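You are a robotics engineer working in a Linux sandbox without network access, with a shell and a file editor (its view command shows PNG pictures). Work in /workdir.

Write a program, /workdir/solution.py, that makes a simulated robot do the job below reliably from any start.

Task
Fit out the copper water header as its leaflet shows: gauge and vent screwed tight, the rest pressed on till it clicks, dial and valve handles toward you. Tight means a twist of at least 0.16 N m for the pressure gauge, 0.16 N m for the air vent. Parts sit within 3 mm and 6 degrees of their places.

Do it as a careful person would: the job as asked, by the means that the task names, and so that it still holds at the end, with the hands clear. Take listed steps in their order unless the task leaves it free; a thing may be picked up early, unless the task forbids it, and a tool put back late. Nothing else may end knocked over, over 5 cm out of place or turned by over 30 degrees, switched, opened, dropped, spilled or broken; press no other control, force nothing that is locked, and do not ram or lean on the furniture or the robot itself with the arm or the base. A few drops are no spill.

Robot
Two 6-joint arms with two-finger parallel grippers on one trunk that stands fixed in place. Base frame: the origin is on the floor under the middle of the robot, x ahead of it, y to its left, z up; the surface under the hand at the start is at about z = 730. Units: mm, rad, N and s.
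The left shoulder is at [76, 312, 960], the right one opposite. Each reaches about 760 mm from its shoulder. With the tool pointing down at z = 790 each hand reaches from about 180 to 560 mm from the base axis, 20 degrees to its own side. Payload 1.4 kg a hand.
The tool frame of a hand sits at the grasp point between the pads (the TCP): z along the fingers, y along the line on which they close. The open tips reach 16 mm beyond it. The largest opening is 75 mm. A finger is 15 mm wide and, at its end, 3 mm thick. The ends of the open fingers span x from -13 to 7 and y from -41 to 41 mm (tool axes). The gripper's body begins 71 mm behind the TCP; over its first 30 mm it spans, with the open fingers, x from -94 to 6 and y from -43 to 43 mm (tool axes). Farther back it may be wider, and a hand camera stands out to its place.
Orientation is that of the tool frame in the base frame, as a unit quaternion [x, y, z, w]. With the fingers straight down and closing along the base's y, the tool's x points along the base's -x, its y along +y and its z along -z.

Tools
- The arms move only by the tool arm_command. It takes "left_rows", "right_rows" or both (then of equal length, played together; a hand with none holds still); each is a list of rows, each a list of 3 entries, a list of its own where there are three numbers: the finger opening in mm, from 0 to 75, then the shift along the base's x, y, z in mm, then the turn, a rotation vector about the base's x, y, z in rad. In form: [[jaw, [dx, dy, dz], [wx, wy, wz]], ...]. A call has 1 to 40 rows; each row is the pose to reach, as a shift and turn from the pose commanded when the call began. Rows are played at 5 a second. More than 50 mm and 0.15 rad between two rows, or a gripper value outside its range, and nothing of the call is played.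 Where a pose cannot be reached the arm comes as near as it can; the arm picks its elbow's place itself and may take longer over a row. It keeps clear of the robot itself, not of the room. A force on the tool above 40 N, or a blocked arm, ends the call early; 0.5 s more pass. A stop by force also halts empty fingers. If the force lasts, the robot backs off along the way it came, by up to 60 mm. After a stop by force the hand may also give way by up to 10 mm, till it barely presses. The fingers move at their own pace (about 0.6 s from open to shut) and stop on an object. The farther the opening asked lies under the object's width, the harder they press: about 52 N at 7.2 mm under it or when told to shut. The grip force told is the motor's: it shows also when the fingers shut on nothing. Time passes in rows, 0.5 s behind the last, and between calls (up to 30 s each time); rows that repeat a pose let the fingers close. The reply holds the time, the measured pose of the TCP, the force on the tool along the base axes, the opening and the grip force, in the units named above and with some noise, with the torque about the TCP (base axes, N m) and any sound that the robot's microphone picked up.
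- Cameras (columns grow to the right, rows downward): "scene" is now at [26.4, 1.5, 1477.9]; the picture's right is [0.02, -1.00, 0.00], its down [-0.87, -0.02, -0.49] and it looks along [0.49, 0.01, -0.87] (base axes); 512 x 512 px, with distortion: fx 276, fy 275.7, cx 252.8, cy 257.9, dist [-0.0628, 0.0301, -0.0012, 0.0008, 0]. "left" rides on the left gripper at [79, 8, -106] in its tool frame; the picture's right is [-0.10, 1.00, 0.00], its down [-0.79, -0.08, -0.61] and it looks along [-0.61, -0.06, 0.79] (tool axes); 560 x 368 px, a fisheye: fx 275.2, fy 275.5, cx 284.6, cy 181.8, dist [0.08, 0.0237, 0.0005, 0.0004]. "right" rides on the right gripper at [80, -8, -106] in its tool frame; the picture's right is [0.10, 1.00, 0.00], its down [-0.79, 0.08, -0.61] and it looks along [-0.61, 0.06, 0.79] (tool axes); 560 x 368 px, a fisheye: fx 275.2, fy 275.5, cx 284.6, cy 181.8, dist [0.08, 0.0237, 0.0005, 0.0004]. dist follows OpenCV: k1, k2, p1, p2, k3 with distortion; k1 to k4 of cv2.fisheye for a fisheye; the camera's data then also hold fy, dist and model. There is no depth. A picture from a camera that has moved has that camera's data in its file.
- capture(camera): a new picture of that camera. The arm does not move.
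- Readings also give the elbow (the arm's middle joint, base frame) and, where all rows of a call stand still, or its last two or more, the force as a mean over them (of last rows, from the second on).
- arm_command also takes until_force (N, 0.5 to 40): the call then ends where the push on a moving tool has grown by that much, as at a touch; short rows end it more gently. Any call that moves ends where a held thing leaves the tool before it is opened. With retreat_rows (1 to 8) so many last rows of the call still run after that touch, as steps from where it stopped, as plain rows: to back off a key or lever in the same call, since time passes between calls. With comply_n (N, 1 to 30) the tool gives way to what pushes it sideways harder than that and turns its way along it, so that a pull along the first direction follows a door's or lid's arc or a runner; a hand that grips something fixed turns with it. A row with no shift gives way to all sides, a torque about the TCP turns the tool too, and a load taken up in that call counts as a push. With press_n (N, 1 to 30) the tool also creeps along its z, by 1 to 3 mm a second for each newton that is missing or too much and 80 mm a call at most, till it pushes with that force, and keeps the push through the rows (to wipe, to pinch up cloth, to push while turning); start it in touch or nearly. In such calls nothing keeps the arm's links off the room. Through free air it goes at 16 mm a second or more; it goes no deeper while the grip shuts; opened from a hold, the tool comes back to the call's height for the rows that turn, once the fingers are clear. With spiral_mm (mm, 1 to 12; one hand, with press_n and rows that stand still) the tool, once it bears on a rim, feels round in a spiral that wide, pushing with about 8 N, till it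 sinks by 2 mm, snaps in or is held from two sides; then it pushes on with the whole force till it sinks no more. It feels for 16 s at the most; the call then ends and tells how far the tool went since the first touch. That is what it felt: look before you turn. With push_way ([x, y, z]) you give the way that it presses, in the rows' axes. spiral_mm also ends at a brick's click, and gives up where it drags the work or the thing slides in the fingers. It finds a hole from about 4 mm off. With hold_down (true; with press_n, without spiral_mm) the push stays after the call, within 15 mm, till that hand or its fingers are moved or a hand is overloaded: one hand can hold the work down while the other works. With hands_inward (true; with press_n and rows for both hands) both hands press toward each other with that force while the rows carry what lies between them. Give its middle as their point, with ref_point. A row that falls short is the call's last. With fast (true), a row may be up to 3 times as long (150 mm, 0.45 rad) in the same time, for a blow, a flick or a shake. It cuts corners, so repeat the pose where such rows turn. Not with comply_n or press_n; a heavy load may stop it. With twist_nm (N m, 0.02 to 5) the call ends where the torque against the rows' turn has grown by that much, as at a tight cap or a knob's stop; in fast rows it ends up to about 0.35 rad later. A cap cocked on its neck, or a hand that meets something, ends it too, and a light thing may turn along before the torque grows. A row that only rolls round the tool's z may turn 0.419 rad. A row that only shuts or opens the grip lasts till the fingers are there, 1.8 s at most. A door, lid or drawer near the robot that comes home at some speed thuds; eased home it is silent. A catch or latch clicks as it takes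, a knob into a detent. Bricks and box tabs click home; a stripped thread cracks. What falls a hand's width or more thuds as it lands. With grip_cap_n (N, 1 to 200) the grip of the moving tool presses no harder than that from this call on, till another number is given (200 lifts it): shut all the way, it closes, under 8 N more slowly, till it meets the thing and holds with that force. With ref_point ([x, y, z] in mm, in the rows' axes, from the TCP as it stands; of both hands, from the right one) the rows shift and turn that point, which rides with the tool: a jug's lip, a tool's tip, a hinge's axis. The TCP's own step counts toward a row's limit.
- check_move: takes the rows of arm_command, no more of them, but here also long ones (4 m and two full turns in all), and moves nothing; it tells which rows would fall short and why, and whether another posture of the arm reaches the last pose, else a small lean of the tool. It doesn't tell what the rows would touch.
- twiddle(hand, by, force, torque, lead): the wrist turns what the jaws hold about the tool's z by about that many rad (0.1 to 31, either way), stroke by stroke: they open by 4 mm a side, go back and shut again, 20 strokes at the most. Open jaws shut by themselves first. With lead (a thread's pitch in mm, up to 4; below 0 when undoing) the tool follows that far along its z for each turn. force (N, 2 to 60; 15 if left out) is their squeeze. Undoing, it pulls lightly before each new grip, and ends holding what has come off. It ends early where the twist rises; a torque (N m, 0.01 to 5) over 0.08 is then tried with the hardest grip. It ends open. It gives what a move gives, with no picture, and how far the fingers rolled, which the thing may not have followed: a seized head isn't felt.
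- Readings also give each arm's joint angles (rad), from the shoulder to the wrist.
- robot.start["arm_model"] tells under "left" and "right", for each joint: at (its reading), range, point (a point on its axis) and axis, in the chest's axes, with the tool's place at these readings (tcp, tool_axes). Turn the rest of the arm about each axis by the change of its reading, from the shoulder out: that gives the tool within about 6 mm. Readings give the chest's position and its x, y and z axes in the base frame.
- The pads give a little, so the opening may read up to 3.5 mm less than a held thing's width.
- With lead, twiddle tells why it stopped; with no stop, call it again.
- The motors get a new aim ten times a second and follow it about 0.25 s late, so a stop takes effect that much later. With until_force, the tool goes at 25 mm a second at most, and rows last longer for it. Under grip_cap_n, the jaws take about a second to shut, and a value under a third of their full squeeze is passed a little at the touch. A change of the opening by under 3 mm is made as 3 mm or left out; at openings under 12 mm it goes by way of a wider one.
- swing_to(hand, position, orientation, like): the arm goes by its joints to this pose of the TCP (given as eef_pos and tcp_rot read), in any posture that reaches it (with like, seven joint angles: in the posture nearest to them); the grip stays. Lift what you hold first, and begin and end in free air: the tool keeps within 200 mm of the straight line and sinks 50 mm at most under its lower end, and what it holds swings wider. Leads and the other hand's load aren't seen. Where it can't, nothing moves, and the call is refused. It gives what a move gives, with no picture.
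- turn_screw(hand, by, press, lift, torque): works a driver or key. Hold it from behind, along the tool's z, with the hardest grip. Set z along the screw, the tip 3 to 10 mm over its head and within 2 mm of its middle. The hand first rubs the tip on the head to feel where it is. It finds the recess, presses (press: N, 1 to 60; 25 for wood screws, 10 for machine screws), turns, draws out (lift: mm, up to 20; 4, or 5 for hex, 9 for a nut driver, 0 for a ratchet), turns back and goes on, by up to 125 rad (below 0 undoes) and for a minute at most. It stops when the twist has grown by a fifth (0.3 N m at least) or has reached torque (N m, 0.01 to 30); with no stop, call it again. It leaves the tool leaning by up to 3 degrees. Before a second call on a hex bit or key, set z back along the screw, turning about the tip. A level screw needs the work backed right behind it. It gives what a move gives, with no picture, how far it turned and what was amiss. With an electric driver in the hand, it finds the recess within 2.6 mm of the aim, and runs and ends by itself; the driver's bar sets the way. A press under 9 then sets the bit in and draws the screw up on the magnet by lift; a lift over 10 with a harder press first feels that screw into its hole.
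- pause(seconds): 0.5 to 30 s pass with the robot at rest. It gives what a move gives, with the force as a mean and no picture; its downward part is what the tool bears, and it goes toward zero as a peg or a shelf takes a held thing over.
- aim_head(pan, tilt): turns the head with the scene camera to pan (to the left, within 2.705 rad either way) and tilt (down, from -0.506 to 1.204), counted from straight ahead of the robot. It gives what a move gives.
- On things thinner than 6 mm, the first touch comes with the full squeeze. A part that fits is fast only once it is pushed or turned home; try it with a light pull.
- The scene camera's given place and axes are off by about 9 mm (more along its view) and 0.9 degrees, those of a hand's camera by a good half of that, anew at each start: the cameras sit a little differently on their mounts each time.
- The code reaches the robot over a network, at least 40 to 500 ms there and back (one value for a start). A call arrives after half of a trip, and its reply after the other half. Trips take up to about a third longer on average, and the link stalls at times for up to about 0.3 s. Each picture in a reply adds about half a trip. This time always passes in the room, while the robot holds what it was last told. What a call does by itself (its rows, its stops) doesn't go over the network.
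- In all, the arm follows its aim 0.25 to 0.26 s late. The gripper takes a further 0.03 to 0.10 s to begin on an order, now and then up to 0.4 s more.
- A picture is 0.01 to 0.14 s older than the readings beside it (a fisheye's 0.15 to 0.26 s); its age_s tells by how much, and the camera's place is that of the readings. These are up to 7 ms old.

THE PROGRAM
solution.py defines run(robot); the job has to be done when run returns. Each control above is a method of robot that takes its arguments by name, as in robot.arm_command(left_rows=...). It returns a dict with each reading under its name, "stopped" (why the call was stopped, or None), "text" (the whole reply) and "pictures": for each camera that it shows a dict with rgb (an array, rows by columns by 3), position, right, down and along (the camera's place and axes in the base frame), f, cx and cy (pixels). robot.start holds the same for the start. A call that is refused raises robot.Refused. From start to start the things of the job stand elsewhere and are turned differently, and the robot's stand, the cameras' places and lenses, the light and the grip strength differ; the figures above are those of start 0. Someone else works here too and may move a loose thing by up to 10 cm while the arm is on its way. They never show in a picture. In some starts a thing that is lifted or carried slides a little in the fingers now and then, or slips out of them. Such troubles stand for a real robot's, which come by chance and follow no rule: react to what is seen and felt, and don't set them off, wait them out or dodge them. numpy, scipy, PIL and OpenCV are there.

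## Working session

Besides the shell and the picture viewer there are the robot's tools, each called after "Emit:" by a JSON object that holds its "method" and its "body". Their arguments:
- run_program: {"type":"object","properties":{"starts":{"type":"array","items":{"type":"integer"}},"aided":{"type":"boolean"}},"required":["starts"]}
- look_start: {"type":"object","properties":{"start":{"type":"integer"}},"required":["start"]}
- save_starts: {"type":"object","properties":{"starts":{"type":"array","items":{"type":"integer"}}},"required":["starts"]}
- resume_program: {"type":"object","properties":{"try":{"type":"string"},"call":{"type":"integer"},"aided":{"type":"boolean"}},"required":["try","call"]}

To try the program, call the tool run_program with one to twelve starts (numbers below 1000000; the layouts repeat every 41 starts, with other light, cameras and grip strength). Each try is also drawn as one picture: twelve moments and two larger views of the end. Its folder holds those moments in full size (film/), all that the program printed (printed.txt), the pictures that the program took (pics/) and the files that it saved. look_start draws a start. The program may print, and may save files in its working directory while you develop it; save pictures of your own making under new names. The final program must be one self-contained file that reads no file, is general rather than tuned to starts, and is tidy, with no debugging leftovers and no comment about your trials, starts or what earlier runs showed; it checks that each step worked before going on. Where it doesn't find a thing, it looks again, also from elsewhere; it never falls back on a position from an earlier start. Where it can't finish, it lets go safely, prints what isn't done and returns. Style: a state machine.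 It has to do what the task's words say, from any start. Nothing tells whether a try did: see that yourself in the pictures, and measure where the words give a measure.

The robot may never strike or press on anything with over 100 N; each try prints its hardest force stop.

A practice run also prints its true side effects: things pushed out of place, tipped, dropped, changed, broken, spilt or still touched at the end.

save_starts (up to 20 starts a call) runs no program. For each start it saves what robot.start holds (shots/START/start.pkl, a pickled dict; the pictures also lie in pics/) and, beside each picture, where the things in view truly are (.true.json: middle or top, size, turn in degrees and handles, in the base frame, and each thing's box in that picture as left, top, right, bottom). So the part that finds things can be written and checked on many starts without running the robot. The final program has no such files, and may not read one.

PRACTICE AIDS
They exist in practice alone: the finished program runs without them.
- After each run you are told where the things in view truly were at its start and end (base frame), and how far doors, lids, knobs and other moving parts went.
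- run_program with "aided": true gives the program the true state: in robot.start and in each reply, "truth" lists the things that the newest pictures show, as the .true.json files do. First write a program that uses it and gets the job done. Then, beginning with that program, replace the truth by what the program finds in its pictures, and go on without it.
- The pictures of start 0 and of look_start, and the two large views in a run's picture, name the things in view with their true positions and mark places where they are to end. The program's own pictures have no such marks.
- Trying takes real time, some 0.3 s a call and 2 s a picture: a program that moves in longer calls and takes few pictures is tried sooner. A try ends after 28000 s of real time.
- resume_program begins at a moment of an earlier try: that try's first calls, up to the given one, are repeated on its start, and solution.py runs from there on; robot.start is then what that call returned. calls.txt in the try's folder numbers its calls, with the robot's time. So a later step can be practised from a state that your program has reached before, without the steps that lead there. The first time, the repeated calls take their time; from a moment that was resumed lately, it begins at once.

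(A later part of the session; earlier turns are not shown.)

```bash
cd /workdir; cat src/k_job.py
```

```text
# --------------------------------------------------------------------------
# The job: a state machine.  Each state's method does one step, checks it and names the next state.
# --------------------------------------------------------------------------

State = Enum("State", "ORIENT SURVEY CHOOSE SEEK PICK CARRY PUT_DOWN SET_ON PRESS SCREW INSPECT RECOVER FINISH DONE")

MOST_EFFORTS, MOST_SEARCHES, MOST_TROUBLES = 14, 3, 40
PRESS_LIMIT = 34.0
THREAD_TURNS, THREAD_PITCH = 4.0, 1.5
TIGHT = 0.4  # N m over the free thread's torque: well above the 0.16 asked for, as the reading holds some friction.
PECKS = np.array([[0, 0], [1.5, 0], [-1.5, 0], [0, 1.5], [0, -1.5], [3, 0], [-3, 0]])


class Job:
    def __init__(self, robot):
        self.world = Workplace(robot)
        self.hand = self.part = self.route = self.goal = self.plan = None
        self.width, self.plain = 0.0, False
        self.troubles = self.inspections = 0

    def open_parts(self):
        """The parts that are still to be fitted and haven't been given up."""
        def hopeful(p):
            return p.fitted or p.efforts < MOST_EFFORTS and (p.pose is not None or p.searches < MOST_SEARCHES)

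        return [p for p in self.world.parts if not p.fitted and hopeful(p) and (p.base is None or hopeful(p.base))]

    # ---- seeing what there is

    def orient(self):
        """Parks the arms and finds the header with the head's camera."""
        world = self.world
        for hand in sorted(world.hands.values(), key=lambda h: h.q[0]):
            hand.travel(world.room(), PARKED, OPEN)
        ahead = world.robot.start["head pan, tilt"][0]
        for tilt, pan in zip(*grid([0.95, 0.75], ahead + np.array([0, 0.6, -0.6, 1.2, -1.2]))):
            view = world.head_view(pan, float(tilt))
            header = world.spot_header(view)
            if header and abs(heading(header.centre) - pan) > 0.2:
                view = world.head_view(heading(header.centre))
                header = world.spot_header(view)
            if header:
                world.anchor(header, view)
                return State.SURVEY
        print("The header was not found.")
        return State.FINISH

    def survey(self):
        """Looks the bench over and finds the parts, those that are easiest to tell first."""
        world = self.world
        views = world.sweep()
        world.fit_leaflet(views, (20, 12, 7, 4, 2))
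        for part in sorted(world.parts, key=lambda p: ["valve", "gauge", "vent", "cap", "pipe"].index(p.kind.name)):
            if part.pose is None:
                world.find(part, views)
        return State.CHOOSE

    def seek(self):
        """Looks for a lost part: from two sides where it was last, then all over the bench."""
        world, part, views = self.world, self.part, []
        part.searches += 1
        for _ in range(2 if part.last is not None else 0):
            views += world.look_at(np.append(part.last[:2], BENCH_Z + 15), [v.eye for v in views])
        if not (views and world.find(part, views, part.last)):
            views += world.sweep([v.eye for v in views] + [world.header.centre + 300 * EZ] * (part.searches > 1))
            for lost in world.parts:
                if lost.pose is None:
                    world.find(lost, views)
        if part.pose is not None:
            part.searches, part.efforts = 0, part.efforts + 1
        return State.CHOOSE

    # ---- planning

    def picks(self, part, room, snug=False):
        """For each arm, the cost and the tool's pose of each grasp of a part where it lies."""
        kind, costs, tools = part.kind, {}, {}
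        lift = 45 if kind.name == "pipe" else 30
        for side, hand in self.world.hands.items():
            cost, tool = (a[0] for a in kind_costs(hand.arm, room, kind, part.pose[None], slice(None), lift, snug))
            for shunned_side, T in part.shunned:
                apart = np.linalg.norm(tool[:, :3, 3] - T[:3, 3], axis=1) + 40 * np.linalg.norm(rotvec_of(inv(T) @ tool), axis=1)
                cost = cost + (shunned_side == side) * 5 * np.exp(-(apart / 14) ** 2)
            costs[side], tools[side] = cost, tool
        return costs, tools

    def plan_for(self, part, errand=False, limit=np.inf):
        """Tells whether there is a way to bring a part on, and if so makes it the plan."""
        world = self.world
        room, arms = world.room(part), {side: hand.arm for side, hand in world.hands.items()}
        route = Route(arms, room, part.kind, world.place(part), world.spots(room)[:0 if part.seated else None], errand)
        for snug in (False, True):
            costs, tools = self.picks(part, room, snug)
            cost, side, k = route.first(costs)
            if cost < limit:
                self.part, self.route, self.plan = part, route, (side, tools[side][k], jaw_for(part.kind.widths[k], snug))
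                self.width, self.plain = part.kind.widths[k], part.kind.plain[k]
                return True
        return False

    def endangered(self, other, part):
        """Whether another part would be hard to get at once this one stands on the header."""
        world = self.world
        if np.linalg.norm((other.centre - world.place(part)[:3, 3])[:2]) > 220 or other.kind.name == "pipe":
            return False
        later = min(c.min() for c in self.picks(other, world.room(other, [Thing(part.shape, world.place(part))]))[0].values())
        return later > 3.5 and later > 1 + min(c.min() for c in self.picks(other, world.room(other))[0].values())

    def choose(self):
        """Takes up the leaflet's next step; parts that are in its way, or that it would shut in, are moved first."""
        parts = self.open_parts()
        if not parts:
            return State.INSPECT
        for self.part in parts:
            if self.part.pose is None:
                return State.SEEK
        due = sorted((p for p in parts if p.step == parts[0].step), key=lambda p: not p.seated)
        self.part = due[0]
        if due[0].seated and due[0].kind.threaded:
            return State.SCREW
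        for limit, part in [(limit, part) for limit in (14, np.inf) for part in due]:
            if self.plan_for(part, limit=limit):
                for other in parts:
                    if other is not part and not part.seated and self.endangered(other, part) and self.plan_for(other, True):
                        break
                return State.PICK
        ends = np.array([due[0].centre, self.world.place(due[0])[:3, 3]])
        near = {p: np.linalg.norm((ends - p.centre)[:, :2], axis=1).min() for p in parts if p is not due[0] and not p.seated}
        for other in sorted(near, key=near.get):
            if near[other] < 130 and other.kind.name != "pipe" and self.plan_for(other, True):
                return State.PICK
        due[0].efforts += 4
        due[0].lose()
        return State.CHOOSE

    # ---- handling

    def come_round(self, goal, jaw):
        """Brings the open fingers round the part, guided by their camera; gives the tool's pose there."""
        world, hand, part = self.world, self.hand, self.part
        way = hand.way_out(world.room(), goal, jaw)[0]
        hand.travel(world.room(), pose(way) @ goal, jaw)
        part.spread = part.spread + spread_of([2, 2, 0.7], 2 * DEG)
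        for share, tolerance in ((0.35, 2), (0, 0.7)):
            before = part.pose
            world.look(hand, part)
            if part.pose is None or (np.abs(part.miss(before, part.pose)) > np.repeat([12, 20 * DEG], 3)).any():
                raise Trouble("the %s isn't where it was" % part.name)
            goal = part.motion(before, part.pose) @ goal
            if not np.isfinite(tool_costs(hand.arm, world.room(part), goal[None], jaw, 10, 2.5)[0]):
                raise Trouble("the fingers have no room round the %s" % part.name)
            hand.glide(pose(share * way) @ goal)
            hand.settle(pose(share * way) @ goal, tolerance)
        return goal

    def let_go(self, jaw):
        """Opens the fingers, draws them off the part and looks at how it stands."""
        world, hand, part = self.world, self.hand, self.part
        hand.grip(jaw)
        hand.part, part.spread = None, spread_of([1.5, 1.5, 1], 3 * DEG)
        hand.glide(pose(hand.way_out(world.room(), hand.tool, jaw)[0]) @ hand.tool)
        return world.look(hand, part)

    def bring(self, goal, tolerance):
        """Steers the held part to a pose till a picture shows it there."""
        hand, part = self.hand, self.part
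        for _ in range(6):
            held = hand.tool @ inv(hand.grasp)
            tool = part.motion(held, goal) @ hand.tool
            hand.glide(tool, 8)
            hand.settle(tool)
            self.world.look(hand)
            miss = part.miss(part.pose, goal)
            if np.linalg.norm(miss[:2]) < tolerance and abs(miss[2]) < 1.5 and np.linalg.norm(miss[3:]) < 1.5 * DEG:
                return
        if np.linalg.norm(miss[:3]) > 3 or np.linalg.norm(miss[3:]) > 3 * DEG:
            raise Trouble("the %s couldn't be steered to its goal" % part.name)

    def pick(self):
        """Takes hold of the part as planned, and lifts it unless it is only to be pressed."""
        side, goal, jaw = self.plan
        hand = self.hand = self.world.take(side)
        part = self.part
        part.efforts += 1
        part.shunned.append((side, goal))
        goal = self.come_round(goal, jaw)
        hand.grip(0)
        if not -4.5 < hand.width - self.width < 2.5:
            raise Trouble("the fingers didn't get the %s" % part.name)
        hand.part, hand.grasp = part, inv(part.pose) @ goal
        hand.taken = hand.grasp
        if part.seated:
            return State.PRESS
        hand.glide(raised(hand.tool, 45 if part.kind.name == "pipe" else 30), 8)
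        self.world.look(hand)
        part.shunned.pop()
        return State.CARRY

    def carry(self):
        """Carries the part over its place, or over a rest on the bench from which it can be taken anew."""
        world, hand, part = self.world, self.hand, self.part
        self.goal, final = self.route.goal(hand.side, hand.grasp, jaw_for(self.width), self.plain and hand.sure > 0.4)
        if self.goal is None:
            raise Trouble("there is nowhere to bring the %s" % part.name)
        grasp = hand.grasp
        hand.travel(world.room(), raised(self.goal, part.kind.entry + 22 if final else 28) @ grasp)
        world.look(hand)
        if np.linalg.norm(rotvec_of(inv(grasp) @ hand.grasp)) > 8 * DEG:
            return State.CARRY
        return State.SET_ON if final else State.PUT_DOWN

    def put_down(self):
        """Sets the part down on the bench."""
        world, hand, part = self.world, self.hand, self.part
        self.bring(raised(self.goal, 4), 3)
        hand.sink([-part.miss(part.pose, self.goal)[2], 1.5])
        part.lay(hand.tool @ inv(hand.grasp), spread_of(2, 3 * DEG))
        self.let_go(jaw_for(self.width))
        return State.CHOOSE

    def set_on(self):
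        """Lowers the part onto its stub or into its socket; where it meets the rim, it tries a little to the side."""
        world, hand, part = self.world, self.hand, self.part
        entry, threaded = part.kind.entry, part.kind.threaded
        away = spin(EZ, heading(self.goal[:3, 3] - apply(hand.tool, CAMERA)))
        for peck in PECKS:
            self.bring(pose(apply(away, [*peck, entry + 4])) @ self.goal, 0.6 if threaded else 0.9)
            hand.sink([4, 3, 3] if threaded else [4, 4, 4])
            if threaded:
                hand.dither(2.0)
            world.look(hand, strained=True)
            if -part.miss(part.pose, self.goal)[2] < entry - (2.2 if threaded else 3.5):
                break
            hand.relax()
            hand.glide(raised(hand.tool, 6), 4)
            world.look(hand)
        else:
            raise Trouble("the %s didn't go in" % part.name)
        part.seated = True
        if not threaded:
            return State.PRESS
        hand.relax()
        self.let_go(jaw_for(self.width))
        miss = part.miss(part.pose, raised(world.place(part), THREAD_TURNS * THREAD_PITCH))
        # The thread takes where the part is set in, and ends whole turns later: the dial has to be right now.
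        part.seated = np.linalg.norm(miss[:3]) < 3 and np.linalg.norm(miss[3:]) < 4 * DEG
        return State.CHOOSE

    def press(self):
        """Presses the part on till it clicks, and turns its handle to the front."""
        world, hand, part = self.world, self.hand, self.part
        place, hand.clicked = world.place(part), part.clicked
        for _ in range(16):
            if hand.clicked or hand.force[2] > PRESS_LIMIT:
                break
            hand.sink([4 if hand.force[2] < PRESS_LIMIT - 10 else 2])
        part.clicked = hand.clicked
        hand.relax()
        for _ in range(6):
            world.look(hand, strained=True)
            twist = part.miss(part.pose, place)[5]
            if abs(twist) < 2 * DEG:
                break
            hand.push(np.array([0, 0, 0, 0, 0, np.clip(twist, -0.2, 0.2)]), place[:3, 3])
        hand.relax()
        self.let_go(jaw_for(self.width))
        self.judge(part, part.clicked)
        return State.CHOOSE

    def judge(self, part, fast):
        """Counts a part as fitted if it is fast and is seen at its place."""
        miss = part.miss(part.pose, self.world.place(part))
        part.fitted = fast and np.linalg.norm(miss[:3]) < 3 and np.linalg.norm(miss[3:]) < 4 * DEG
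        if part.fitted:
            part.pose = self.world.place(part) @ spin(EZ, heading((inv(self.world.place(part)) @ part.pose)[:3, 0]))
        elif np.linalg.norm(miss[:2]) > 6:
            part.lose()

    def screw(self):
        """Turns a threaded part down from above, stroke by stroke, till it is tight."""
        world, part = self.world, self.part
        part.efforts += 1
        jaw, height = (70, 57) if part.kind.name == "gauge" else (46, 52)
        top = apply(world.place(part), [0, 0, height + THREAD_TURNS * THREAD_PITCH])
        ranges = {side: stroke_range(hand.arm, world.room(part), top - 6 * EZ, jaw) for side, hand in world.hands.items()}
        side = min(ranges, key=ranges.get)
        cost, lean, first, last = ranges[side]
        if not np.isfinite(cost):
            raise Trouble("no arm can turn the %s" % part.name)
        hand = self.hand = world.take(side)
        free, tight = [], False

        def tools(azimuths):
            drop = min(part.turned / (2 * np.pi), THREAD_TURNS) * THREAD_PITCH
            return turning_tool(top - drop * EZ, azimuths, lean)

        def start():
            """The gauge can only be taken by its faces or across its rim."""
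            return first if part.kind.round else first - (first + DEG - heading(part.pose[:3, 0])) % (np.pi / 2) + DEG

        at = start()
        self.come_round(tools(at), jaw)
        while not tight:
            if part.turned > (THREAD_TURNS + 2) * 2 * np.pi:
                raise Trouble("the %s doesn't get tight" % part.name)
            hand.grip(0)
            if hand.width < 15:
                raise Trouble("the fingers didn't get the %s" % part.name)
            loaded, careful = 0.0, False
            while at > last + DEG and not tight:
                easy = (THREAD_TURNS - 0.14) * 2 * np.pi - part.turned
                careful = careful or easy < 3 * DEG
                step = min(at - last, 2.5 * DEG if careful else easy)
                before = hand.tool
                whole = hand.stroke(tools(np.linspace(at, at - step, 2 + int(step / 0.12))[1:]), None if careful else 0.5)
                step = step if whole else -rotvec_of(hand.tool @ inv(before))[2]
                at, part.turned = at - step, part.turned + step
                part.pose = nudge([0, 0, -step * THREAD_PITCH / (2 * np.pi)], -step * EZ, top) @ part.pose
                if whole and not careful:
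                    free.append(hand.moment[2])
                torque = hand.moment[2] - (np.median(free) if free else 0.1)
                loaded = (loaded + step) * (torque > TIGHT / 2)
                tight, careful = careful and (torque > TIGHT or loaded > 20 * DEG), careful or not whole
            hand.relax()
            if not tight:
                hand.grip(jaw)
                back, at = at, start()
                hand.stroke(tools(np.linspace(back, at, 2 + int((at - back) / 0.12))[1:]))
                hand.settle(tools(at), 1)
                part.spread = spread_of(0.3, [0.3 * DEG, 0.3 * DEG, 4 * DEG])
                world.look(hand, part)
        self.let_go(jaw)
        self.judge(part, True)
        return State.CHOOSE

    # ---- the end, and what goes wrong

    def inspect(self):
        """Looks the header over; a part that doesn't sit right is taken up again."""
        world, views = self.world, []
        self.inspections += 1
        for y in (110, -110):
            views += world.look_at(apply(world.header.pose, [0, y, 80]), [world.header.centre + 400 * EZ])
        for part in world.parts:
            if part.fitted and views:
                part.spread = spread_of(1, [DEG, DEG, 4 * DEG])
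                refine(views, world.scene(), [part], (4, 3, 2))
                share, area = np.array([view.agreement(world.scene(), part) for view in views]).T
                self.judge(part, share @ area >= 0.4 * area.sum())
        return State.CHOOSE if self.open_parts() and self.inspections < 3 else State.FINISH

    def recover(self):
        """After a trouble: takes the strain off, lets go of what can be left, and draws the hand clear."""
        world, hand = self.world, self.hand
        if hand is None:
            return State.CHOOSE if world.header else State.ORIENT
        part = hand.part
        if part and hand.width < 6:
            part.pose, hand.part = hand.tool @ inv(hand.grasp), None
            part.lose()
        hand.relax()
        if hand.part and not part.seated:
            part.efforts, self.plain = part.efforts + 1, False
            hand.glide(raised(hand.tool, 20), 6)
            world.look(hand)
            return State.CARRY
        hand.grip(max(hand.jaw, jaw_for(max(hand.width, self.width))))
        hand.part = None
        if world.room().clearance(hand.arm, hand.q, hand.jaw) < 12:
            hand.glide(pose(hand.way_out(world.room(), hand.tool, hand.jaw)[0]) @ hand.tool, 8)
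        return State.CHOOSE

    def finish(self):
        """Lets go, parks the arms and tells what isn't done."""
        world = self.world
        for hand in world.hands.values():
            try:
                if hand.part and not hand.part.seated:
                    hand.glide(raised(hand.tool, -hand.drop(world.room())), 8)
                hand.grip(OPEN if hand.part else hand.jaw)
                hand.part = None
                hand.travel(world.room(), PARKED)
            except (Trouble, world.robot.Refused) as trouble:
                print("The %s arm is not parked: %s." % (hand.side, trouble))
        left = [part.name for part in world.parts if not part.fitted]
        print("Not done: %s." % ", ".join(left) if left else "The header is fitted out.")
        return State.DONE

    def step(self, state):
        try:
            return getattr(self, state.name.lower())()
        except (Trouble, self.world.robot.Refused) as trouble:
            print("%s: %s." % (state.name, trouble))
            self.troubles += 1
            return State.RECOVER if self.troubles < MOST_TROUBLES else State.FINISH


def run(robot):
    job, state = Job(robot), State.ORIENT
    while state is not State.DONE:
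        state = job.step(state)
```

```bash
cd /workdir; cat rec.py; echo ------; cat t/full.py; echo ------; cat t/aid.py; echo ------; cat t/x5.py; echo -----; ls; ls runs 2>/dev/null | tail -20; cat exp.py; cat train.py | head -120
```

```text
# ======== dev only ========
import pickle, os, time, sys, traceback
np.set_printoptions(precision=2, suppress=True, linewidth=170)
def snapshot(W):
    return dict(parts=[{k:list(v) if isinstance(v,list) else v for k,v in p.__dict__.items() if k not in ('shape','kind','base')} for p in W.parts],
                hands={s:dict(arm=(h.arm.error.copy(),h.arm.spread.copy()),fingers=(h.fingers.pose,h.fingers.spread),part=h.part and W.parts.index(h.part),
                              rest={k:v for k,v in h.__dict__.items() if k not in('robot','arm','fingers','part')}) for s,h in W.hands.items()},
                header=W.header and W.header.pose, leaflet=W.leaflet and W.leaflet.pose)
def restore(W,S):
    for p,d in zip(W.parts,S['parts']): p.__dict__.update(d)
    for s,h in W.hands.items():
        d=S['hands'][s];h.arm.error,h.arm.spread=(a.copy() for a in d['arm']);h.fingers.pose,h.fingers.spread=d['fingers'];h.part=None if d['part'] is None else W.parts[d['part']];h.__dict__.update(d['rest'])
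    W.fixed=W.fixed[:1]
    if S['header'] is not None:
        W.header,W.leaflet=Thing(HEADER,S['header'],FIRM),Thing(LEAFLET,S['leaflet']);W.fixed+=[W.header,Thing(TIMBER,S['header']),W.leaflet]
def job_state(J):
    def enc(v):
        if isinstance(v,Part): return ('PART',J.world.parts.index(v))
        if isinstance(v,Hand): return ('HAND',v.side)
        if isinstance(v,list): return [enc(a) for a in v]
        if type(v).__name__=='State': return ('STATE',v.name)
        if isinstance(v,Route): return ('ROUTE',v.spots,v.errand)
        return v
    return {k:enc(v) for k,v in J.__dict__.items() if k not in('world','views')}
def job_restore(J,d):
    def dec(v):
        if isinstance(v,tuple) and v and isinstance(v[0],str) and v[0] in('PART','HAND','STATE'): return J.world.parts[v[1]] if v[0]=='PART' else J.world.hands[v[1]] if v[0]=='HAND' else State[v[1]]
        if isinstance(v,list): return [dec(a) for a in v]
        return v
    J.__dict__.update({k:dec(v) for k,v in d.items()})
    if isinstance(J.route,tuple): W=J.world;J.route=Route({s:h.arm for s,h in W.hands.items()},W.room(J.part),J.part.kind,W.place(J.part),*J.route[1:])
def read_log(path):
    out=[]
    with open(path,'rb') as f:
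        while True:
            try: out.append(pickle.load(f))
            except Exception: return out
class Rec:
    def __init__(s,robot):
        s.r=robot;s.start=robot.start;s.Refused=robot.Refused;s.n=0;s.f=open('rec.pkl','wb');s.W=None;s.last=robot.start;s.t0=time.time();s.truth={};s.pics=0;s.label='ORIENT'
    def put(s,**k): pickle.dump(dict(n=s.n,**k),s.f);s.f.flush()
    def __getattr__(s,name):
        def call(**k):
            before=snapshot(s.W) if name=='capture' and s.W else None
            r=getattr(s.r,name)(**k);s.n+=1;d=dict(r);d.pop('arm_model',None)
            if name=='capture':
                s.pics+=1;d['pictures']={c:dict(p,rgb=cv2.imencode('.png',p['rgb'])[1]) for c,p in r['pictures'].items()}
                s.truth=r.get('truth')
            else: s.last=r
            s.put(call=name,args=k,reply=d,before=before);return r
        return call
def mark(J,label,quiet=False):
    R=J.world.robot;R.put(mark=label,world=snapshot(J.world),job=job_state(J),times=(R.last.get('time_s',0),time.time()-R.t0,time.process_time(),R.pics))
    if not quiet: print('[%d] %s t=%.0f real=%.0f cpu=%.0f pics=%d'%(R.n,label,R.last.get('time_s',0),time.time()-R.t0,time.process_time(),R.pics),flush=True)
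_look=Workplace.look
def _look_logged(W,hand,*a,**k):
    v=_look(W,hand,*a,**k)
    if isinstance(W.robot,Rec): W.robot.put(view=v.pose,side=hand.side,sure=v.sure,world=snapshot(W),caller=sys._getframe(1).f_code.co_name)
    return v
Workplace.look=_look_logged
def begin(robot,resume=None):
    """resume = (run, call) picks up the last mark made at that call"""
    R=Rec(robot)
    if resume:
        L=read_log('/workdir/runs/%s/rec.pkl'%resume[0]);m=[e for e in L if 'mark' in e and e['n']==resume[1]][0]
        first=L[0]['start'];R.start=first;J=Job(R);restore(J.world,m['world']);job_restore(J,m['job']);R.n=m['n'];R.label=m['mark']
    else: J=Job(R)
    R.put(start={k:v for k,v in R.start.items() if k!='arm_model'});R.W=J.world
    return J
def deg(d): return np.concatenate([d[:3],d[3:]/DEG])
------
def run(robot):
    J=begin(robot,RESUME);R=J.world.robot;state=State[R.label];line=''
    while state is not State.DONE:
        mark(J,state.name,True)
        try: new=J.step(state)
        except Exception: print('CRASH [%d]'%R.n,traceback.format_exc()[-900:]);break
        if new is State.RECOVER: print('  ^ [%d]'%R.n,J.part and J.part.name)
        if J.troubles>12 and new is State.RECOVER: print('too many troubles');break
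        state=new
    mark(J,'END')
------
# dev: lean on the truth where the pictures fail
TR={}
def truth_now(W):
    R=W.robot;return [t for t in (R.truth or []) if t['name'].split()[-1] in('valve','pipe','cap','vent','gauge')]
def offset(W):
    if 'D' not in TR:
        d={t['name']:np.array(t['centre']) for ts in TR['seen'] for t in ts}
        if 'blue pipe' not in d or 'orange pipe' not in d: return None
        u=unit(d['orange pipe']-d['blue pipe']);TR['D']=W.header.pose@inv(pose([*d['blue pipe'][:2],730])@spin(EZ,heading(u))@pose([95,-285,0]))
    return TR['D']
def mid_of(p): return np.array([5,0,32.]) if p.kind.name=='valve' else p.kind.middle
TR['seen']=[]
_confirm=Workplace.confirm
def confirm(W,parts,view,target):
    ts=truth_now(W);TR['seen'].append(ts);D=offset(W)
    if D is None: return
    keep=[p for p in parts if not any(t['name'] in p.name and np.linalg.norm(apply(D,t['centre'])-apply(p.pose,mid_of(p)))<6 for t in ts)]
    _confirm(W,[p for p in keep if p.kind.name!='pipe' or p is target],view,target)
Workplace.confirm=confirm
_find=Workplace.find
def find(W,part,views,near=None,radius=170.):
    ok=_find(W,part,views,near,radius);D=offset(W)
    if D is None: return ok
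    ts=[]
    for seen in TR['seen'][::-1][:len(views)]:
        ts+=[t for t in seen if t['name'] in part.name and not any(np.linalg.norm(np.array(t['centre'])-u['centre'])<10 for u in ts)]
    ts=[t for t in ts if not any(p is not part and p.kind is part.kind and p.pose is not None and np.linalg.norm(apply(D,t['centre'])-apply(p.pose,mid_of(p)))<10 for p in W.parts)]
    if ok and (not ts or any(np.linalg.norm(apply(D,t['centre'])-apply(part.pose,mid_of(part)))<6 and abs(angle_between(part.pose[:3,2],EZ)/DEG-t['tilt'])<12 for t in ts)): return ok
    if not ts: return ok
    t=ts[0];print('  AID [%d]'%W.robot.n,part.name,'wrong' if ok else 'not found','%.2f'%part.quality);part.pose=None
    a,r=grid(circle(45),circle(1 if part.kind.round else 24));T=pose(apply(D,t['centre']))@spin(EZ,a)@spin(EY,t['tilt']*DEG)@spin(EZ,r)@pose(-mid_of(part))
    if t['tilt']==0: T=(D@pose(t['centre'])@spin(EZ,(t['yaw']-90)*DEG)@pose(-mid_of(part)))[None]
    vs=sorted(views,key=lambda v:np.linalg.norm(v.eye-T[0,:3,3]))[:4]
    for v in vs: v.expect([])
    T=T[np.argmax(sum(v.match(part.shape,T,4,2) for v in vs)+100*np.minimum(apply(T,part.shape.surface(5)[0])[...,2].min(1)-728,0))];part.lay(T,spread_of(1.5,3*DEG));return True
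Workplace.find=find
------
def run(robot):
    J=begin(robot);W=J.world;J.orient();h=W.take('right');room=W.room()
    p=apply(W.header.pose,[-150,40,75]);az=heading(p-shoulder('right'));T=pose(p)@tool_axes(az,35*DEG)
    h.travel(room,T,0)
    def sh(tag): print(tag,(h.reading[:3,3]-h.aim[:3,3]).round(1),(rotvec_of(h.reading@inv(h.aim))*1000).round(0),h.force)
    for i in range(5): h.play(np.array([h.aim]*2));sh('same')
    for i in range(3): h.read(W.robot.pause(seconds=.5));sh('pause')
    for i in range(6): h.play(np.array([pose([1,0,0])@h.aim]*2));sh('x+1')
    for i in range(4): h.play(np.array([pose([-1,0,0])@h.aim]*2));sh('x-1')
    for i in range(5): h.play(np.array([pose([0,0,-2])@h.aim]*5));sh('z-2 n5')
    for i in range(5): h.play(np.array([pose([0,0,2])@h.aim]*2));sh('z+2')
    for i in range(4):
        A=pose([0,0,3*(-1)**i])@h.aim;q=inverse('right',A)[0]
        h.play(np.array([*forward('right',q+np.outer([1,-.8,.6,-.45,.3,-.2,.1,0],[.003,.003,.004,.02,.02,.02])),A]));sh('wig')
    h.glide(raised(h.tool,BENCH_Z+30-h.tool[2,3]))
    for i in range(12):
        h.sink([3])
        if h.force[2]>6: break
    print('touch',h.reading[:3,3],h.force)
    C=1/np.array([380,380,250,11,11,11.])
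    for i in range(7):
        q=h.q;Tq=forward('right',q);Jm=np.stack([difference(forward('right',q+1e-5*e),Tq,apply(Tq,[0,0,14]))/1e-5 for e in np.eye(6)],1)
        qa=inverse('right',h.aim)[0]+C*(Jm[2]*-3/1000)
        ok=h.play(np.array([forward('right',qa)]*2));print('ff',ok,h.reading[:3,3].round(1),(h.aim[:3,3]-h.reading[:3,3]).round(1),((qa-h.q)*1000).round(0),h.force,h.moment)
    h.relax();h.glide(raised(h.tool,40))
-----
__pycache__
build.py
data
dev.py
exp.py
feas.py
fing.pkl
lab.py
lab2.py
lab2a.txt
lab2b.txt
leaf.pkl
lib.py
lv.py
mklab.py
mont.py
net1.pkl
net1m.pkl
net2.pkl
net3.pkl
old
pics
pm.py
py
rec.py
runs
shots
sim0.txt
solution.py
src
start0
t
train.py
train1.txt
train3.txt
up.py
v
025_start30
026_start30
027_start30
028_start30
029_start30
030_start30
031_start30
032_start30
033_start30
034_start30
035_start0
035_start1
035_start10
035_start21
035_start23
035_start26
035_start29
035_start3
036_start30
037_start30
import sys;sys.path.insert(0,'/workdir')
import train,pickle;train.export(pickle.load(open(sys.argv[1],'rb')))
"""train.py MINUTES LR PROCS [init.pkl] out.pkl : hogwild training of the U-Net"""
from mklab import *
from scipy.linalg.blas import sgemm
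import multiprocessing as mp
LAYERS=[(3,3,12),(2,12,24),(3,24,24),(2,24,32),(3,32,32),(2,32,32),(3,32,32),(2,32,32),(3,32,32),(3,32,32),(3,32,32),(3,32,24),(3,24,12),(3,12,16),(1,16,11)];SK={10:6,11:4,12:2,13:0};LAST=14
f32=np.float32;C=128;SET=np.zeros((20,11),f32)
for i,s in enumerate(SETS): SET[i,s]=1
sizes=[(n*n*a*b,b) for n,a,b in LAYERS];NP=sum(a+b for a,b in sizes)
def split(v):
    out=[];o=0
    for n,a,b in LAYERS: out.append((v[o:o+n*n*a*b].reshape(n*n,a,b),v[o+n*n*a*b:o+n*n*a*b+b]));o+=n*n*a*b+b
    return out
def conv(x,W,b):
    h,w,c=x.shape;n=len(W)
    if n==1: return (x.reshape(-1,c)@W[0]+b).reshape(h,w,-1),x
    if n==4: x=x.reshape(h//2,2,w//2,2,c).transpose(0,2,1,3,4).reshape(-1,4*c);return (x@W.reshape(4*c,-1)+b).reshape(h//2,w//2,-1),x
    p=np.zeros((h+3,w+2,c),f32);p[1:h+1,1:w+1]=x;p=p.reshape(-1,c);M=h*(w+2);y=np.empty((M,len(b)),f32);y[:]=b
    for k in range(9): o=k//3*(w+2)+k%3;sgemm(1,W[k].T,p[o:o+M].T,1,y.T,overwrite_c=1)
    return y.reshape(h,w+2,-1)[:,:w],p
def back(d,W,p,gW,gb,need=True):
    h,w,c=d.shape;n=len(W)
    if n!=9:
        d=d.reshape(-1,c);gb+=np.ones(len(d),f32)@d;gW+=(p.reshape(len(d),-1).T@d).reshape(gW.shape);e=d@W.reshape(-1,c).T
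        return e.reshape(h,w,-1) if n==1 else e.reshape(h,w,2,2,-1).transpose(0,2,1,3,4).reshape(2*h,2*w,-1)
    D=np.zeros((h,w+2,c),f32);D[:,:w]=d;D=D.reshape(-1,c);M=len(D);gb+=np.ones(M,f32)@D;e=np.zeros_like(p) if need else None
    for k in range(9):
        o=k//3*(w+2)+k%3;gW[k]+=p[o:o+M].T@D
        if need: sgemm(1,W[k].T,D.T,1,e[o:o+M].T,trans_a=1,overwrite_c=1)
    if need: return e.reshape(h+3,w+2,-1)[1:h+1,1:w+1]
def up(x): return x.repeat(2,0).repeat(2,1)
def dn(d): d=d[::2]+d[1::2];return d[:,::2]+d[:,1::2]
def step(P,G,x,lab,wt):
    A=[];K=[]
    for i,(W,b) in enumerate(P):
        if i in SK: x=up(x)+A[SK[i]]
        y,p=conv(x,W,b);x=np.maximum(y,0) if i<LAST else y;A.append(x);K.append(p)
    z=np.ascontiguousarray(x.reshape(-1,11).T);e=np.exp(z-z.max(0));e+=1e-20;p=e/e.sum(0);l=lab.reshape(-1,3);f=l[:,2]/f32(255);wt=wt.ravel()
    a=p*SET.T[:,l[:,0]];sa=a.sum(0)+1e-20;d=p-a*(f/sa);loss=-f*np.log(sa);k=np.flatnonzero(f<1)
    a=p[:,k]*SET.T[:,l[k,1]];sa=a.sum(0)+1e-20;d[:,k]-=a*((1-f[k])/sa);loss[k]-=(1-f[k])*np.log(sa)-(1-f[k])*np.log(1-f[k])-f[k]*np.log(f[k])
    d=np.ascontiguousarray((d*wt).T).reshape(x.shape);S={}
    for i in range(LAST,-1,-1):
        if i in S: d=d+S[i]
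        if i<LAST: d=d*(A[i]>0)
        d=back(d,P[i][0],K[i],*G[i],i>0)
        if i in SK: S[SK[i]]=d;d=dn(d)
    return loss@wt
def index(files):
    cache='data/index.pkl';I=pickle.load(open(cache,'rb')) if os.path.exists(cache) else {};rng=np.random.default_rng(0)
    for f in files:
        if f not in I:
            m=np.load(f)[...,3];I[f]={}
            for c in range(13):
                q=np.argwhere(m==c)
                if len(q)>8: I[f][c]=(len(q),q[rng.integers(len(q),size=24)].astype(np.int16))
    pickle.dump(I,open(cache,'wb'));return I
CW=np.array([.07,.06,.05,.08,.12,.15,.14,.06,.05,.17,.04,.01,.005]);CW/=CW.sum()
def work(rank,buf,minutes,lr,files,I,out):
    rng=np.random.default_rng(rank+int(time.time()));v=np.frombuffer(buf,f32);P=split(v);g=np.zeros(NP,f32);G=split(g);m=0*g;s=0*g;t0=time.time();n=0;L=[];last=t0;ema=v.copy()
    pool={c:[f for f in files if c in I[f]] for c in range(13)};cum={c:np.cumsum([I[f][c][0]**.25 for f in pool[c]]) for c in pool}
    border=np.zeros((C,C),f32);border[6:-6,6:-6]=1/C**2/5;ker=np.ones((5,5),np.uint8)
    while (u:=(time.time()-t0)/60/minutes)<1:
        g[:]=0;l=0
        for _ in range(5):
            c=rng.choice(13,p=CW)
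            if not pool[c]: c=BRASS
            f=pool[c][np.searchsorted(cum[c],rng.random()*cum[c][-1])];D=np.load(f,mmap_mode='r');q=I[f][c][1][rng.integers(24)]+rng.integers(-44,45,2)-C//2
            q=np.clip(q,-8,np.array(D.shape[:2])-C+8);lo=np.maximum(-q,0);hi=np.maximum(q+C-D.shape[:2],0);d=np.array(D[q[0]+lo[0]:q[0]+C,q[1]+lo[1]:q[1]+C])
            if lo.any() or hi.any(): d=np.pad(d,((lo[0],hi[0]),(lo[1],hi[1]),(0,0)),'edge')
            d=np.rot90(d,rng.integers(4));d=d[::-1] if rng.random()<.5 else d;x=d[...,:3].astype(f32)/255;lab=np.ascontiguousarray(d[...,3:])
            if rng.random()<.85:
                if rng.random()<.3: x=cv2.GaussianBlur(x,(0,0),rng.uniform(.4,.9))
                grey=x@np.full((3,3),1/3,f32);x=np.maximum(grey+(x-grey)*f32(np.exp(rng.normal()*.08)),0)
                x=(x*2)**f32(np.exp(rng.normal()*.1))*np.exp(rng.normal()*.18+rng.normal()*.04*np.array([1,0,-1.3])+rng.normal(size=3)*.02).astype(f32)/2
                if rng.random()<.4: x=x+rng.standard_normal(x.shape,f32)*f32(rng.uniform(.003,.022))
            kit=np.where((lab[...,0]>=ROBOT)&(lab[...,0]<13),lab[...,0],0).astype(np.uint8);edge=cv2.dilate(kit,ker)!=cv2.erode(kit,ker)
            l+=step(P,G,features(np.clip(x,0,1)*255),lab,border*(1+2*edge+(kit>ROBOT)).astype(f32))
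        n+=1;L.append(l);nrm=np.linalg.norm(g);avg=nrm if n==1 else .98*avg+.02*min(nrm,2*avg);g*=min(1,2*avg/nrm)
        m+=.1*(g-m);s+=.005*(g*g-s);a=lr*min(n/150,1)*min(1,(1-u)/.7+.01);v-=f32(a)*(m/(np.sqrt(s/(1-.995**n))+1e-8)+.01*v)
        if rank==0 and time.time()-last>120: print(n,'%.2f %.4f'%(u,np.mean(L)),flush=True);L=[];last=time.time();pickle.dump(v.copy(),open(out,'wb'))
def export(v,path='src/z_weights.py'):
    b=b''
    for W,bias in split(v): sc=(np.abs(W).max((0,1))/55+1e-9).astype(f32);b+=sc.tobytes()+bias.astype(f32).tobytes()+np.rint(W/sc).astype(np.int8).tobytes()
    t=base64.b85encode(zlib.compress(b,9)).decode()
    open(path,'w').write('# The weights of material_shares: for each layer its scales, its biases and its 8-bit steps.\nWEIGHTS = """\n'+'\n'.join(t[i:i+118] for i in range(0,len(t),118))+'\n"""\n')
if __name__=='__main__':
    minutes,lr,procs=float(sys.argv[1]),float(sys.argv[2]),int(sys.argv[3]);out=sys.argv[-1]
    files=[f for f in sorted(glob.glob('data/*.npy')) if not os.environ.get('HOLD') or os.environ['HOLD'] not in f];I=index(files);buf=mp.RawArray('f',NP);v=np.frombuffer(buf,f32);rng=np.random.default_rng(0)
    if len(sys.argv)>5:
        w=pickle.load(open(sys.argv[4],'rb'))
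        if len(w)<NP:
            a=sum(x+y for x,y in sizes[:7]);b=sum(x+y for x,y in sizes[:10]);v[:a]=w[:a];v[b:]=w[a:]
            for i,(W,bb) in enumerate(split(v)):
                if 7<=i<10: W[:]=rng.normal(size=W.shape)*np.sqrt(2/W.shape[0]/W.shape[1])*(.1 if i==9 else 1);bb[:]=.02
        else: v[:]=w
    else:
        for i,(W,b) in enumerate(split(v)): W[:]=rng.normal(size=W.shape)*np.sqrt((2 if i<8 else 1)/W.shape[0]/W.shape[1]);b[:]=.02
    print(NP,len(files),flush=True);ps=[mp.Process(target=work,args=(r,buf,minutes,lr,files,I,out)) for r in range(procs)]
    for p in ps: p.start()
    for p in ps: p.join()
    pickle.dump(v.copy(),open(out,'wb'))
```

```bash
cd /workdir; cat sim0.txt | head -60; cat t/tl.py; cat t/ev.py; cat t/calls.py
```

```text
The header is fitted out.
0  pg:L_L^L15 av:L^R22 oc:R37 ic:R30 ov:Lm_R^R22 wv:Rm_R^R30 rv:Lem_ bv:R_R^L29 rv:R^L29 op:L45 wp:L37 bp:L30 rp:L30 | views 10 calls 519 pics 191 67s
The header is fitted out.
1  pg:Rms^L37 av:R_R^R22 oc:R22 ic:R37 ov:L^R30 wv:L^R30 rv:R^R37 bv:Rm_R^R37 op:L^R30 wp:R45 bp:R45 rp:L45 | views 10 calls 524 pics 187 52s
The header is fitted out.
2  pg:R^L22 av:R^R15 oc:L45 ic:R15 ov:R^R15 wv:R_R^R22 bv:R_R^L15 rv:R^R22 op:L37 wp:R30 bp:R30 rp:L22 | views 10 calls 495 pics 173 55s
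The header is fitted out.
3  pg:Rm_R^R45 av:Rms_R^R22 oc:R22 ic:R30 ov:R^R15 wv:R_R^R15 bv:R^R22 rv:R_L^L29 op:L45 wp:L37 bp:L30 rp:L30 | views 10 calls 499 pics 185 54s
   SEEK inner stop cap
Not done: inner stop cap.
4  pg:Lm^L22 av:L^R30 oc:R37 rv:Re^ ov:R_L^R37 wv:L^L37 bv:L^L30 rv:L30 op:L45 wp:L45 bp:L37 rp:L37 | views 10 calls 480 pics 167 29s
The header is fitted out.
5  pg:Rm_L^L14 av:R_R^R15 oc:L37 ic:R30 ov:Lm^R22 wv:R^R22 bv:L_R^L22 rv:R_R^L15 op:L30 wp:L30 bp:L22 rp:L30 | views 10 calls 517 pics 185 55s
The header is fitted out.
6  pg:Rm_R^L22 av:R^R15 oc:R22 ic:R22 ov:L_R^R22 wv:L^R30 rv:R^L30 bv:Lm_R^R37 op:L45 wp:L45 bp:L37 rp:L37 | views 10 calls 505 pics 179 49s
The header is fitted out.
7  pg:L^L15 av:L^R15 oc:R30 ic:L15 ov:L^R22 wv:L_R^R22 bv:Rm_L^L15 rv:L_R^L22 op:L30 wp:L30 bp:L22 rp:L30 | views 10 calls 502 pics 179 48s
The header is fitted out.
8  pg:R_L^L22 av:Rm^R15 oc:R15 ic:R30 ov:R^R15 wv:Rm^R15 bv:L_R^R22 rv:L_R^R22 op:R45 wp:R37 bp:R37 rp:L30 | views 10 calls 497 pics 179 42s
The header is fitted out.
9  pg:R_R^L22 av:R^R15 oc:R22 ic:R45 ov:L^R22 wv:Rm^R22 bv:Rm^L30 rv:R_R^L30 op:L45 wp:L45 bp:L37 rp:L37 | views 10 calls 485 pics 173 39s
The header is fitted out.
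10  pg:R^L15 av:R^R15 oc:R15 ic:R15 ov:R^R15 wv:R^R15 bv:L^L22 rv:Rm^L30 op:L45 wp:L37 bp:L30 rp:L30 | views 10 calls 461 pics 161 37s
The header is fitted out.
11  av:R^R0 pg:Rm_R_L^L15 oc:R15 ic:R7 ov:R_L^R15 wv:R^L15 bv:Lm_L^R22 rv:R_R^L22 op:L22 wp:L22 bp:L22 rp:L22 | views 10 calls 528 pics 191 71s
The header is fitted out.
12  pg:Rm^L15 av:R_L^R15 oc:R30 ic:L22 ov:Lm^R15 wv:R_R^R15 bv:L_R^L29 rv:Lm_R^L30 op:L37 wp:L37 bp:L30 rp:L30 | views 10 calls 522 pics 185 52s
The header is fitted out.
13  pg:R^L15 av:R^R15 oc:R15 ic:R15 ov:Rm_R^R15 wv:R_L^R22 bv:L_L^R15 rv:L_L^L15 op:L37 wp:L30 bp:L22 rp:L22 | views 10 calls 512 pics 185 52s
The header is fitted out.
14  pg:Rm_R^L15 av:R_R^R15 oc:L37 ic:L22 ov:L_R^R15 wv:R_R^R15 bv:R_R^L15 rv:L^L22 op:L30 wp:L30 bp:L22 rp:L22 | views 10 calls 517 pics 191 62s
The header is fitted out.
15  pg:R^L22 av:R^R15 oc:L^R15 ic:R30 ov:R^R22 wv:Rm^R22 bv:Lm^R30 rv:R^L30 op:L45 wp:L45 bp:L37 rp:L37 | views 10 calls 475 pics 167 41s
The header is fitted out.
16  pg:L^L15 av:L^R15 oc:R22 ic:R30 ov:R^R15 wv:L^R15 bv:L_R^L15 rv:L^L22 op:L22 wp:L22 bp:L22 rp:L22 | views 10 calls 481 pics 167 40s
The header is fitted out.
17  pg:R_R^L15 av:R^R22 oc:R22 ic:R37 ov:R_R^R22 wv:R^R22 bv:R^R30 rv:R^L30 op:L45 wp:L45 bp:L37 rp:L37 | views 10 calls 480 pics 173 28s
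   SEEK blue valve
Not done: blue valve, blue pipe.
18  pg:R_R^L22 av:Rm_R^R15 oc:R15 ic:R22 ov:L^R15 wv:L_R^R15 rv:R^R37 op:L^R22 wp:R45 rp:L37 | views 10 calls 465 pics 163 52s
The header is fitted out.
19  pg:R^L22 av:R_L^R22 oc:R22 ic:R22 ov:R^R22 wv:R_L^R29 bv:L_R^R29 rv:L_R^L29 op:L45 wp:L45 bp:L37 rp:L37 | views 10 calls 519 pics 185 47s
The header is fitted out.
20  pg:R_R^L14 av:R^R15 oc:R15 ic:R30 ov:L_R^R15 wv:L_R^R22 bv:L_L^L22 rv:R^L30 op:L37 wp:L37 bp:L30 rp:L30 | views 10 calls 512 pics 185 40s
The header is fitted out.
21  pg:R15 av:Rm^R15 oc:R15 ic:R15 ov:L_R^R15 wv:R_R^R14 bv:R^R15 rv:R_R^R14 op:R22 wp:R22 bp:R22 rp:R22 | views 9 calls 483 pics 172 38s
The header is fitted out.
22  pg:Lm_R^L22 wv:Re_ av:R^R15 oc:R30 ic:L30 ov:R^R22 wv:L^R29 bv:R^L30 rv:L^L30 op:L45 wp:L37 bp:L30 rp:L30 | views 10 calls 487 pics 173 33s
The header is fitted out.
23  pg:Rm_R^L15 av:R_R^R15 oc:L^R15 ic:R15 ov:R^R22 wv:R15 bv:L_R^L22 rv:L_R^L22 op:L22 wp:L22 bp:L22 rp:L22 | views 10 calls 515 pics 185 64s
The header is fitted out.
24  pg:R^L30 av:Rm^R22 oc:R22 ic:R37 ov:Rm^R22 wv:R_R^R15 bv:R^R30 rv:R^L30 op:L^R22 wp:R45 bp:R37 rp:L37 | views 10 calls 480 pics 173 35s
The header is fitted out.
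25  pg:R_R^L14 av:R_R^R15 oc:R15 ic:R30 ov:R^R15 wv:L_R^R15 bv:L_R^R22 rv:Lm^L15 op:L30 wp:L30 bp:L22 rp:L22 | views 10 calls 510 pics 185 56s
The header is fitted out.
26  pg:R_R^L15 av:R^R15 oc:L^R15 ic:R30 ov:L^R22 wv:Lm^R30 bv:R^R30 rv:R^L30 op:L45 wp:L45 bp:L37 rp:L37 | views 10 calls 491 pics 173 24s
The header is fitted out.
27  pg:Rm^L15 av:L^R15 oc:L45 ic:R15 ov:R^R15 wv:R^R15 bv:Rm_R^R22 rv:Lm^L22 op:L45 wp:L37 bp:L30 rp:L30 | views 10 calls 474 pics 167 32s
The header is fitted out.
28  pg:Rm_R^L22 av:Rm_R^R22 oc:R37 ic:L22 ov:L_R^R29 wv:Lm_R^L37 bv:L_R^L22 rv:L_R^L22 op:L37 wp:L37 bp:L30 rp:L30 | views 10 calls 541 pics 197 40s
"""timeline of a run: tl.py RUN [from to]"""
from lib import *
L=reclog(sys.argv[1]);lo,hi=(int(sys.argv[2]),int(sys.argv[3])) if len(sys.argv)>2 else (0,99999);out=[]
names=[p.name for p in kit()]
for e in L:
    if 'mark' in e and lo<=e['n']<=hi:
        j=e['job'];p=j['part'];nm=names[p[1]] if p else ''
        if e['mark']=='PICK': out.append('\n'+nm+' '+j['plan'][0][0].upper()+('' if j['plain'] else 'm')+('e' if j['route'][2] else '')+':')
        if e['mark']=='SCREW': out.append('\n'+nm+':')
        out.append('%s[%d]'%(e['mark'],e['n']))
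print(' '.join(out))
"""errors against the truth, look by look: ev.py RUN [from to]"""
from lib import *
run=rundir(sys.argv[1]);st=int(run.split('start')[1]);L=reclog(sys.argv[1]);lo,hi=(int(sys.argv[2]),int(sys.argv[3])) if len(sys.argv)>2 else (0,99999)
H=header_from_truth(start_truth(st));P=kit();state='';cur=None;truth=None
def err(d,i,truth,D):
    p=P[i];T=D@d['pose'];c=[]
    for t in truth:
        if is_part(t) and t['name'] in p.name:
            mid=[5,0,32] if p.kind.name=='valve' else [0,0,t['size'][2]/2]
            e=apply(T,mid)-np.array(t['centre']);tl=angle_between(T[:3,2],EZ)/DEG
            c.append((np.linalg.norm(e),'%s tilt %.1f/%.1f'%(e,tl,t['tilt'])+('' if p.kind.round else ' yaw %.1f'%(wrap(heading(T[:3,1])-t['yaw']*DEG)/DEG))+' foot %.0f'%(t['foot_top_z'][0]-730)))
    return min(c)[1] if c else '-'
if __name__=='__main__':
  for e in L:
    if 'mark' in e: state=e['mark'];cur=e['job']['part']
    if e.get('call')=='capture': truth=e['reply'].get('truth') or []
    if 'view' in e and lo<=e['n']<=hi:
        S=e['world'];D=H@inv(S['header']);h=S['hands'][e['side']];s='%d %s %s %s sure %.2f'%(e['n'],state,e.get('caller'),e['side'][0],e['sure'])
        if cur and state not in('SURVEY',):
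            d=S['parts'][cur[1]];s+=' '+d['name']+(' held %.2f '%h['rest']['sure'] if h['part'] is not None else ' ')+(err(d,cur[1],truth,D) if d['pose'] is not None else 'LOST')
        print(s)
"""calls.py RUN from to : calls with forces, looks with errors"""
from ev import *
side=None
for e in L:
    if 'mark' in e:
        state=e['mark'];cur=e['job']['part']
        if lo<=e['n']<=hi: print('--',state)
    if e.get('call')=='capture': truth=e['reply'].get('truth') or []
    if not lo<=e.get('n',-1)<=hi: continue
    if e.get('call')=='arm_command':
        a=e['args'];s='left' if 'left_rows' in a else 'right';r=e['reply'];rows=a[s+'_rows']
        print(e['n'],'n%d j%d'%(len(rows),rows[-1][0]),np.array(rows[-1][1]).round(1),'%.0f°'%(np.linalg.norm(rows[-1][2])/DEG),'at',r[s+'_eef_pos'],'F',r[s+'_force'],'Mz',r[s+'_moment'][2],'w',r[s+'_grip_width'],r.get('heard') or '',r['stopped'] or '')
    if 'view' in e:
        S=e['world'];D=H@inv(S['header']);h=S['hands'][e['side']];s='%d   LOOK %s %.2f'%(e['n'],e.get('caller'),e['sure'])
        if cur:
            d=S['parts'][cur[1]];s+=(' held %.2f '%h['rest']['sure'] if h['part'] is not None else ' ')+(err(d,cur[1],truth,D) if d['pose'] is not None else 'LOST')
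            s+=' true '+str([(apply(inv(H),t['centre']).round(0).tolist()) for t in truth if t['name'] in d['name']])
        print(s)
```

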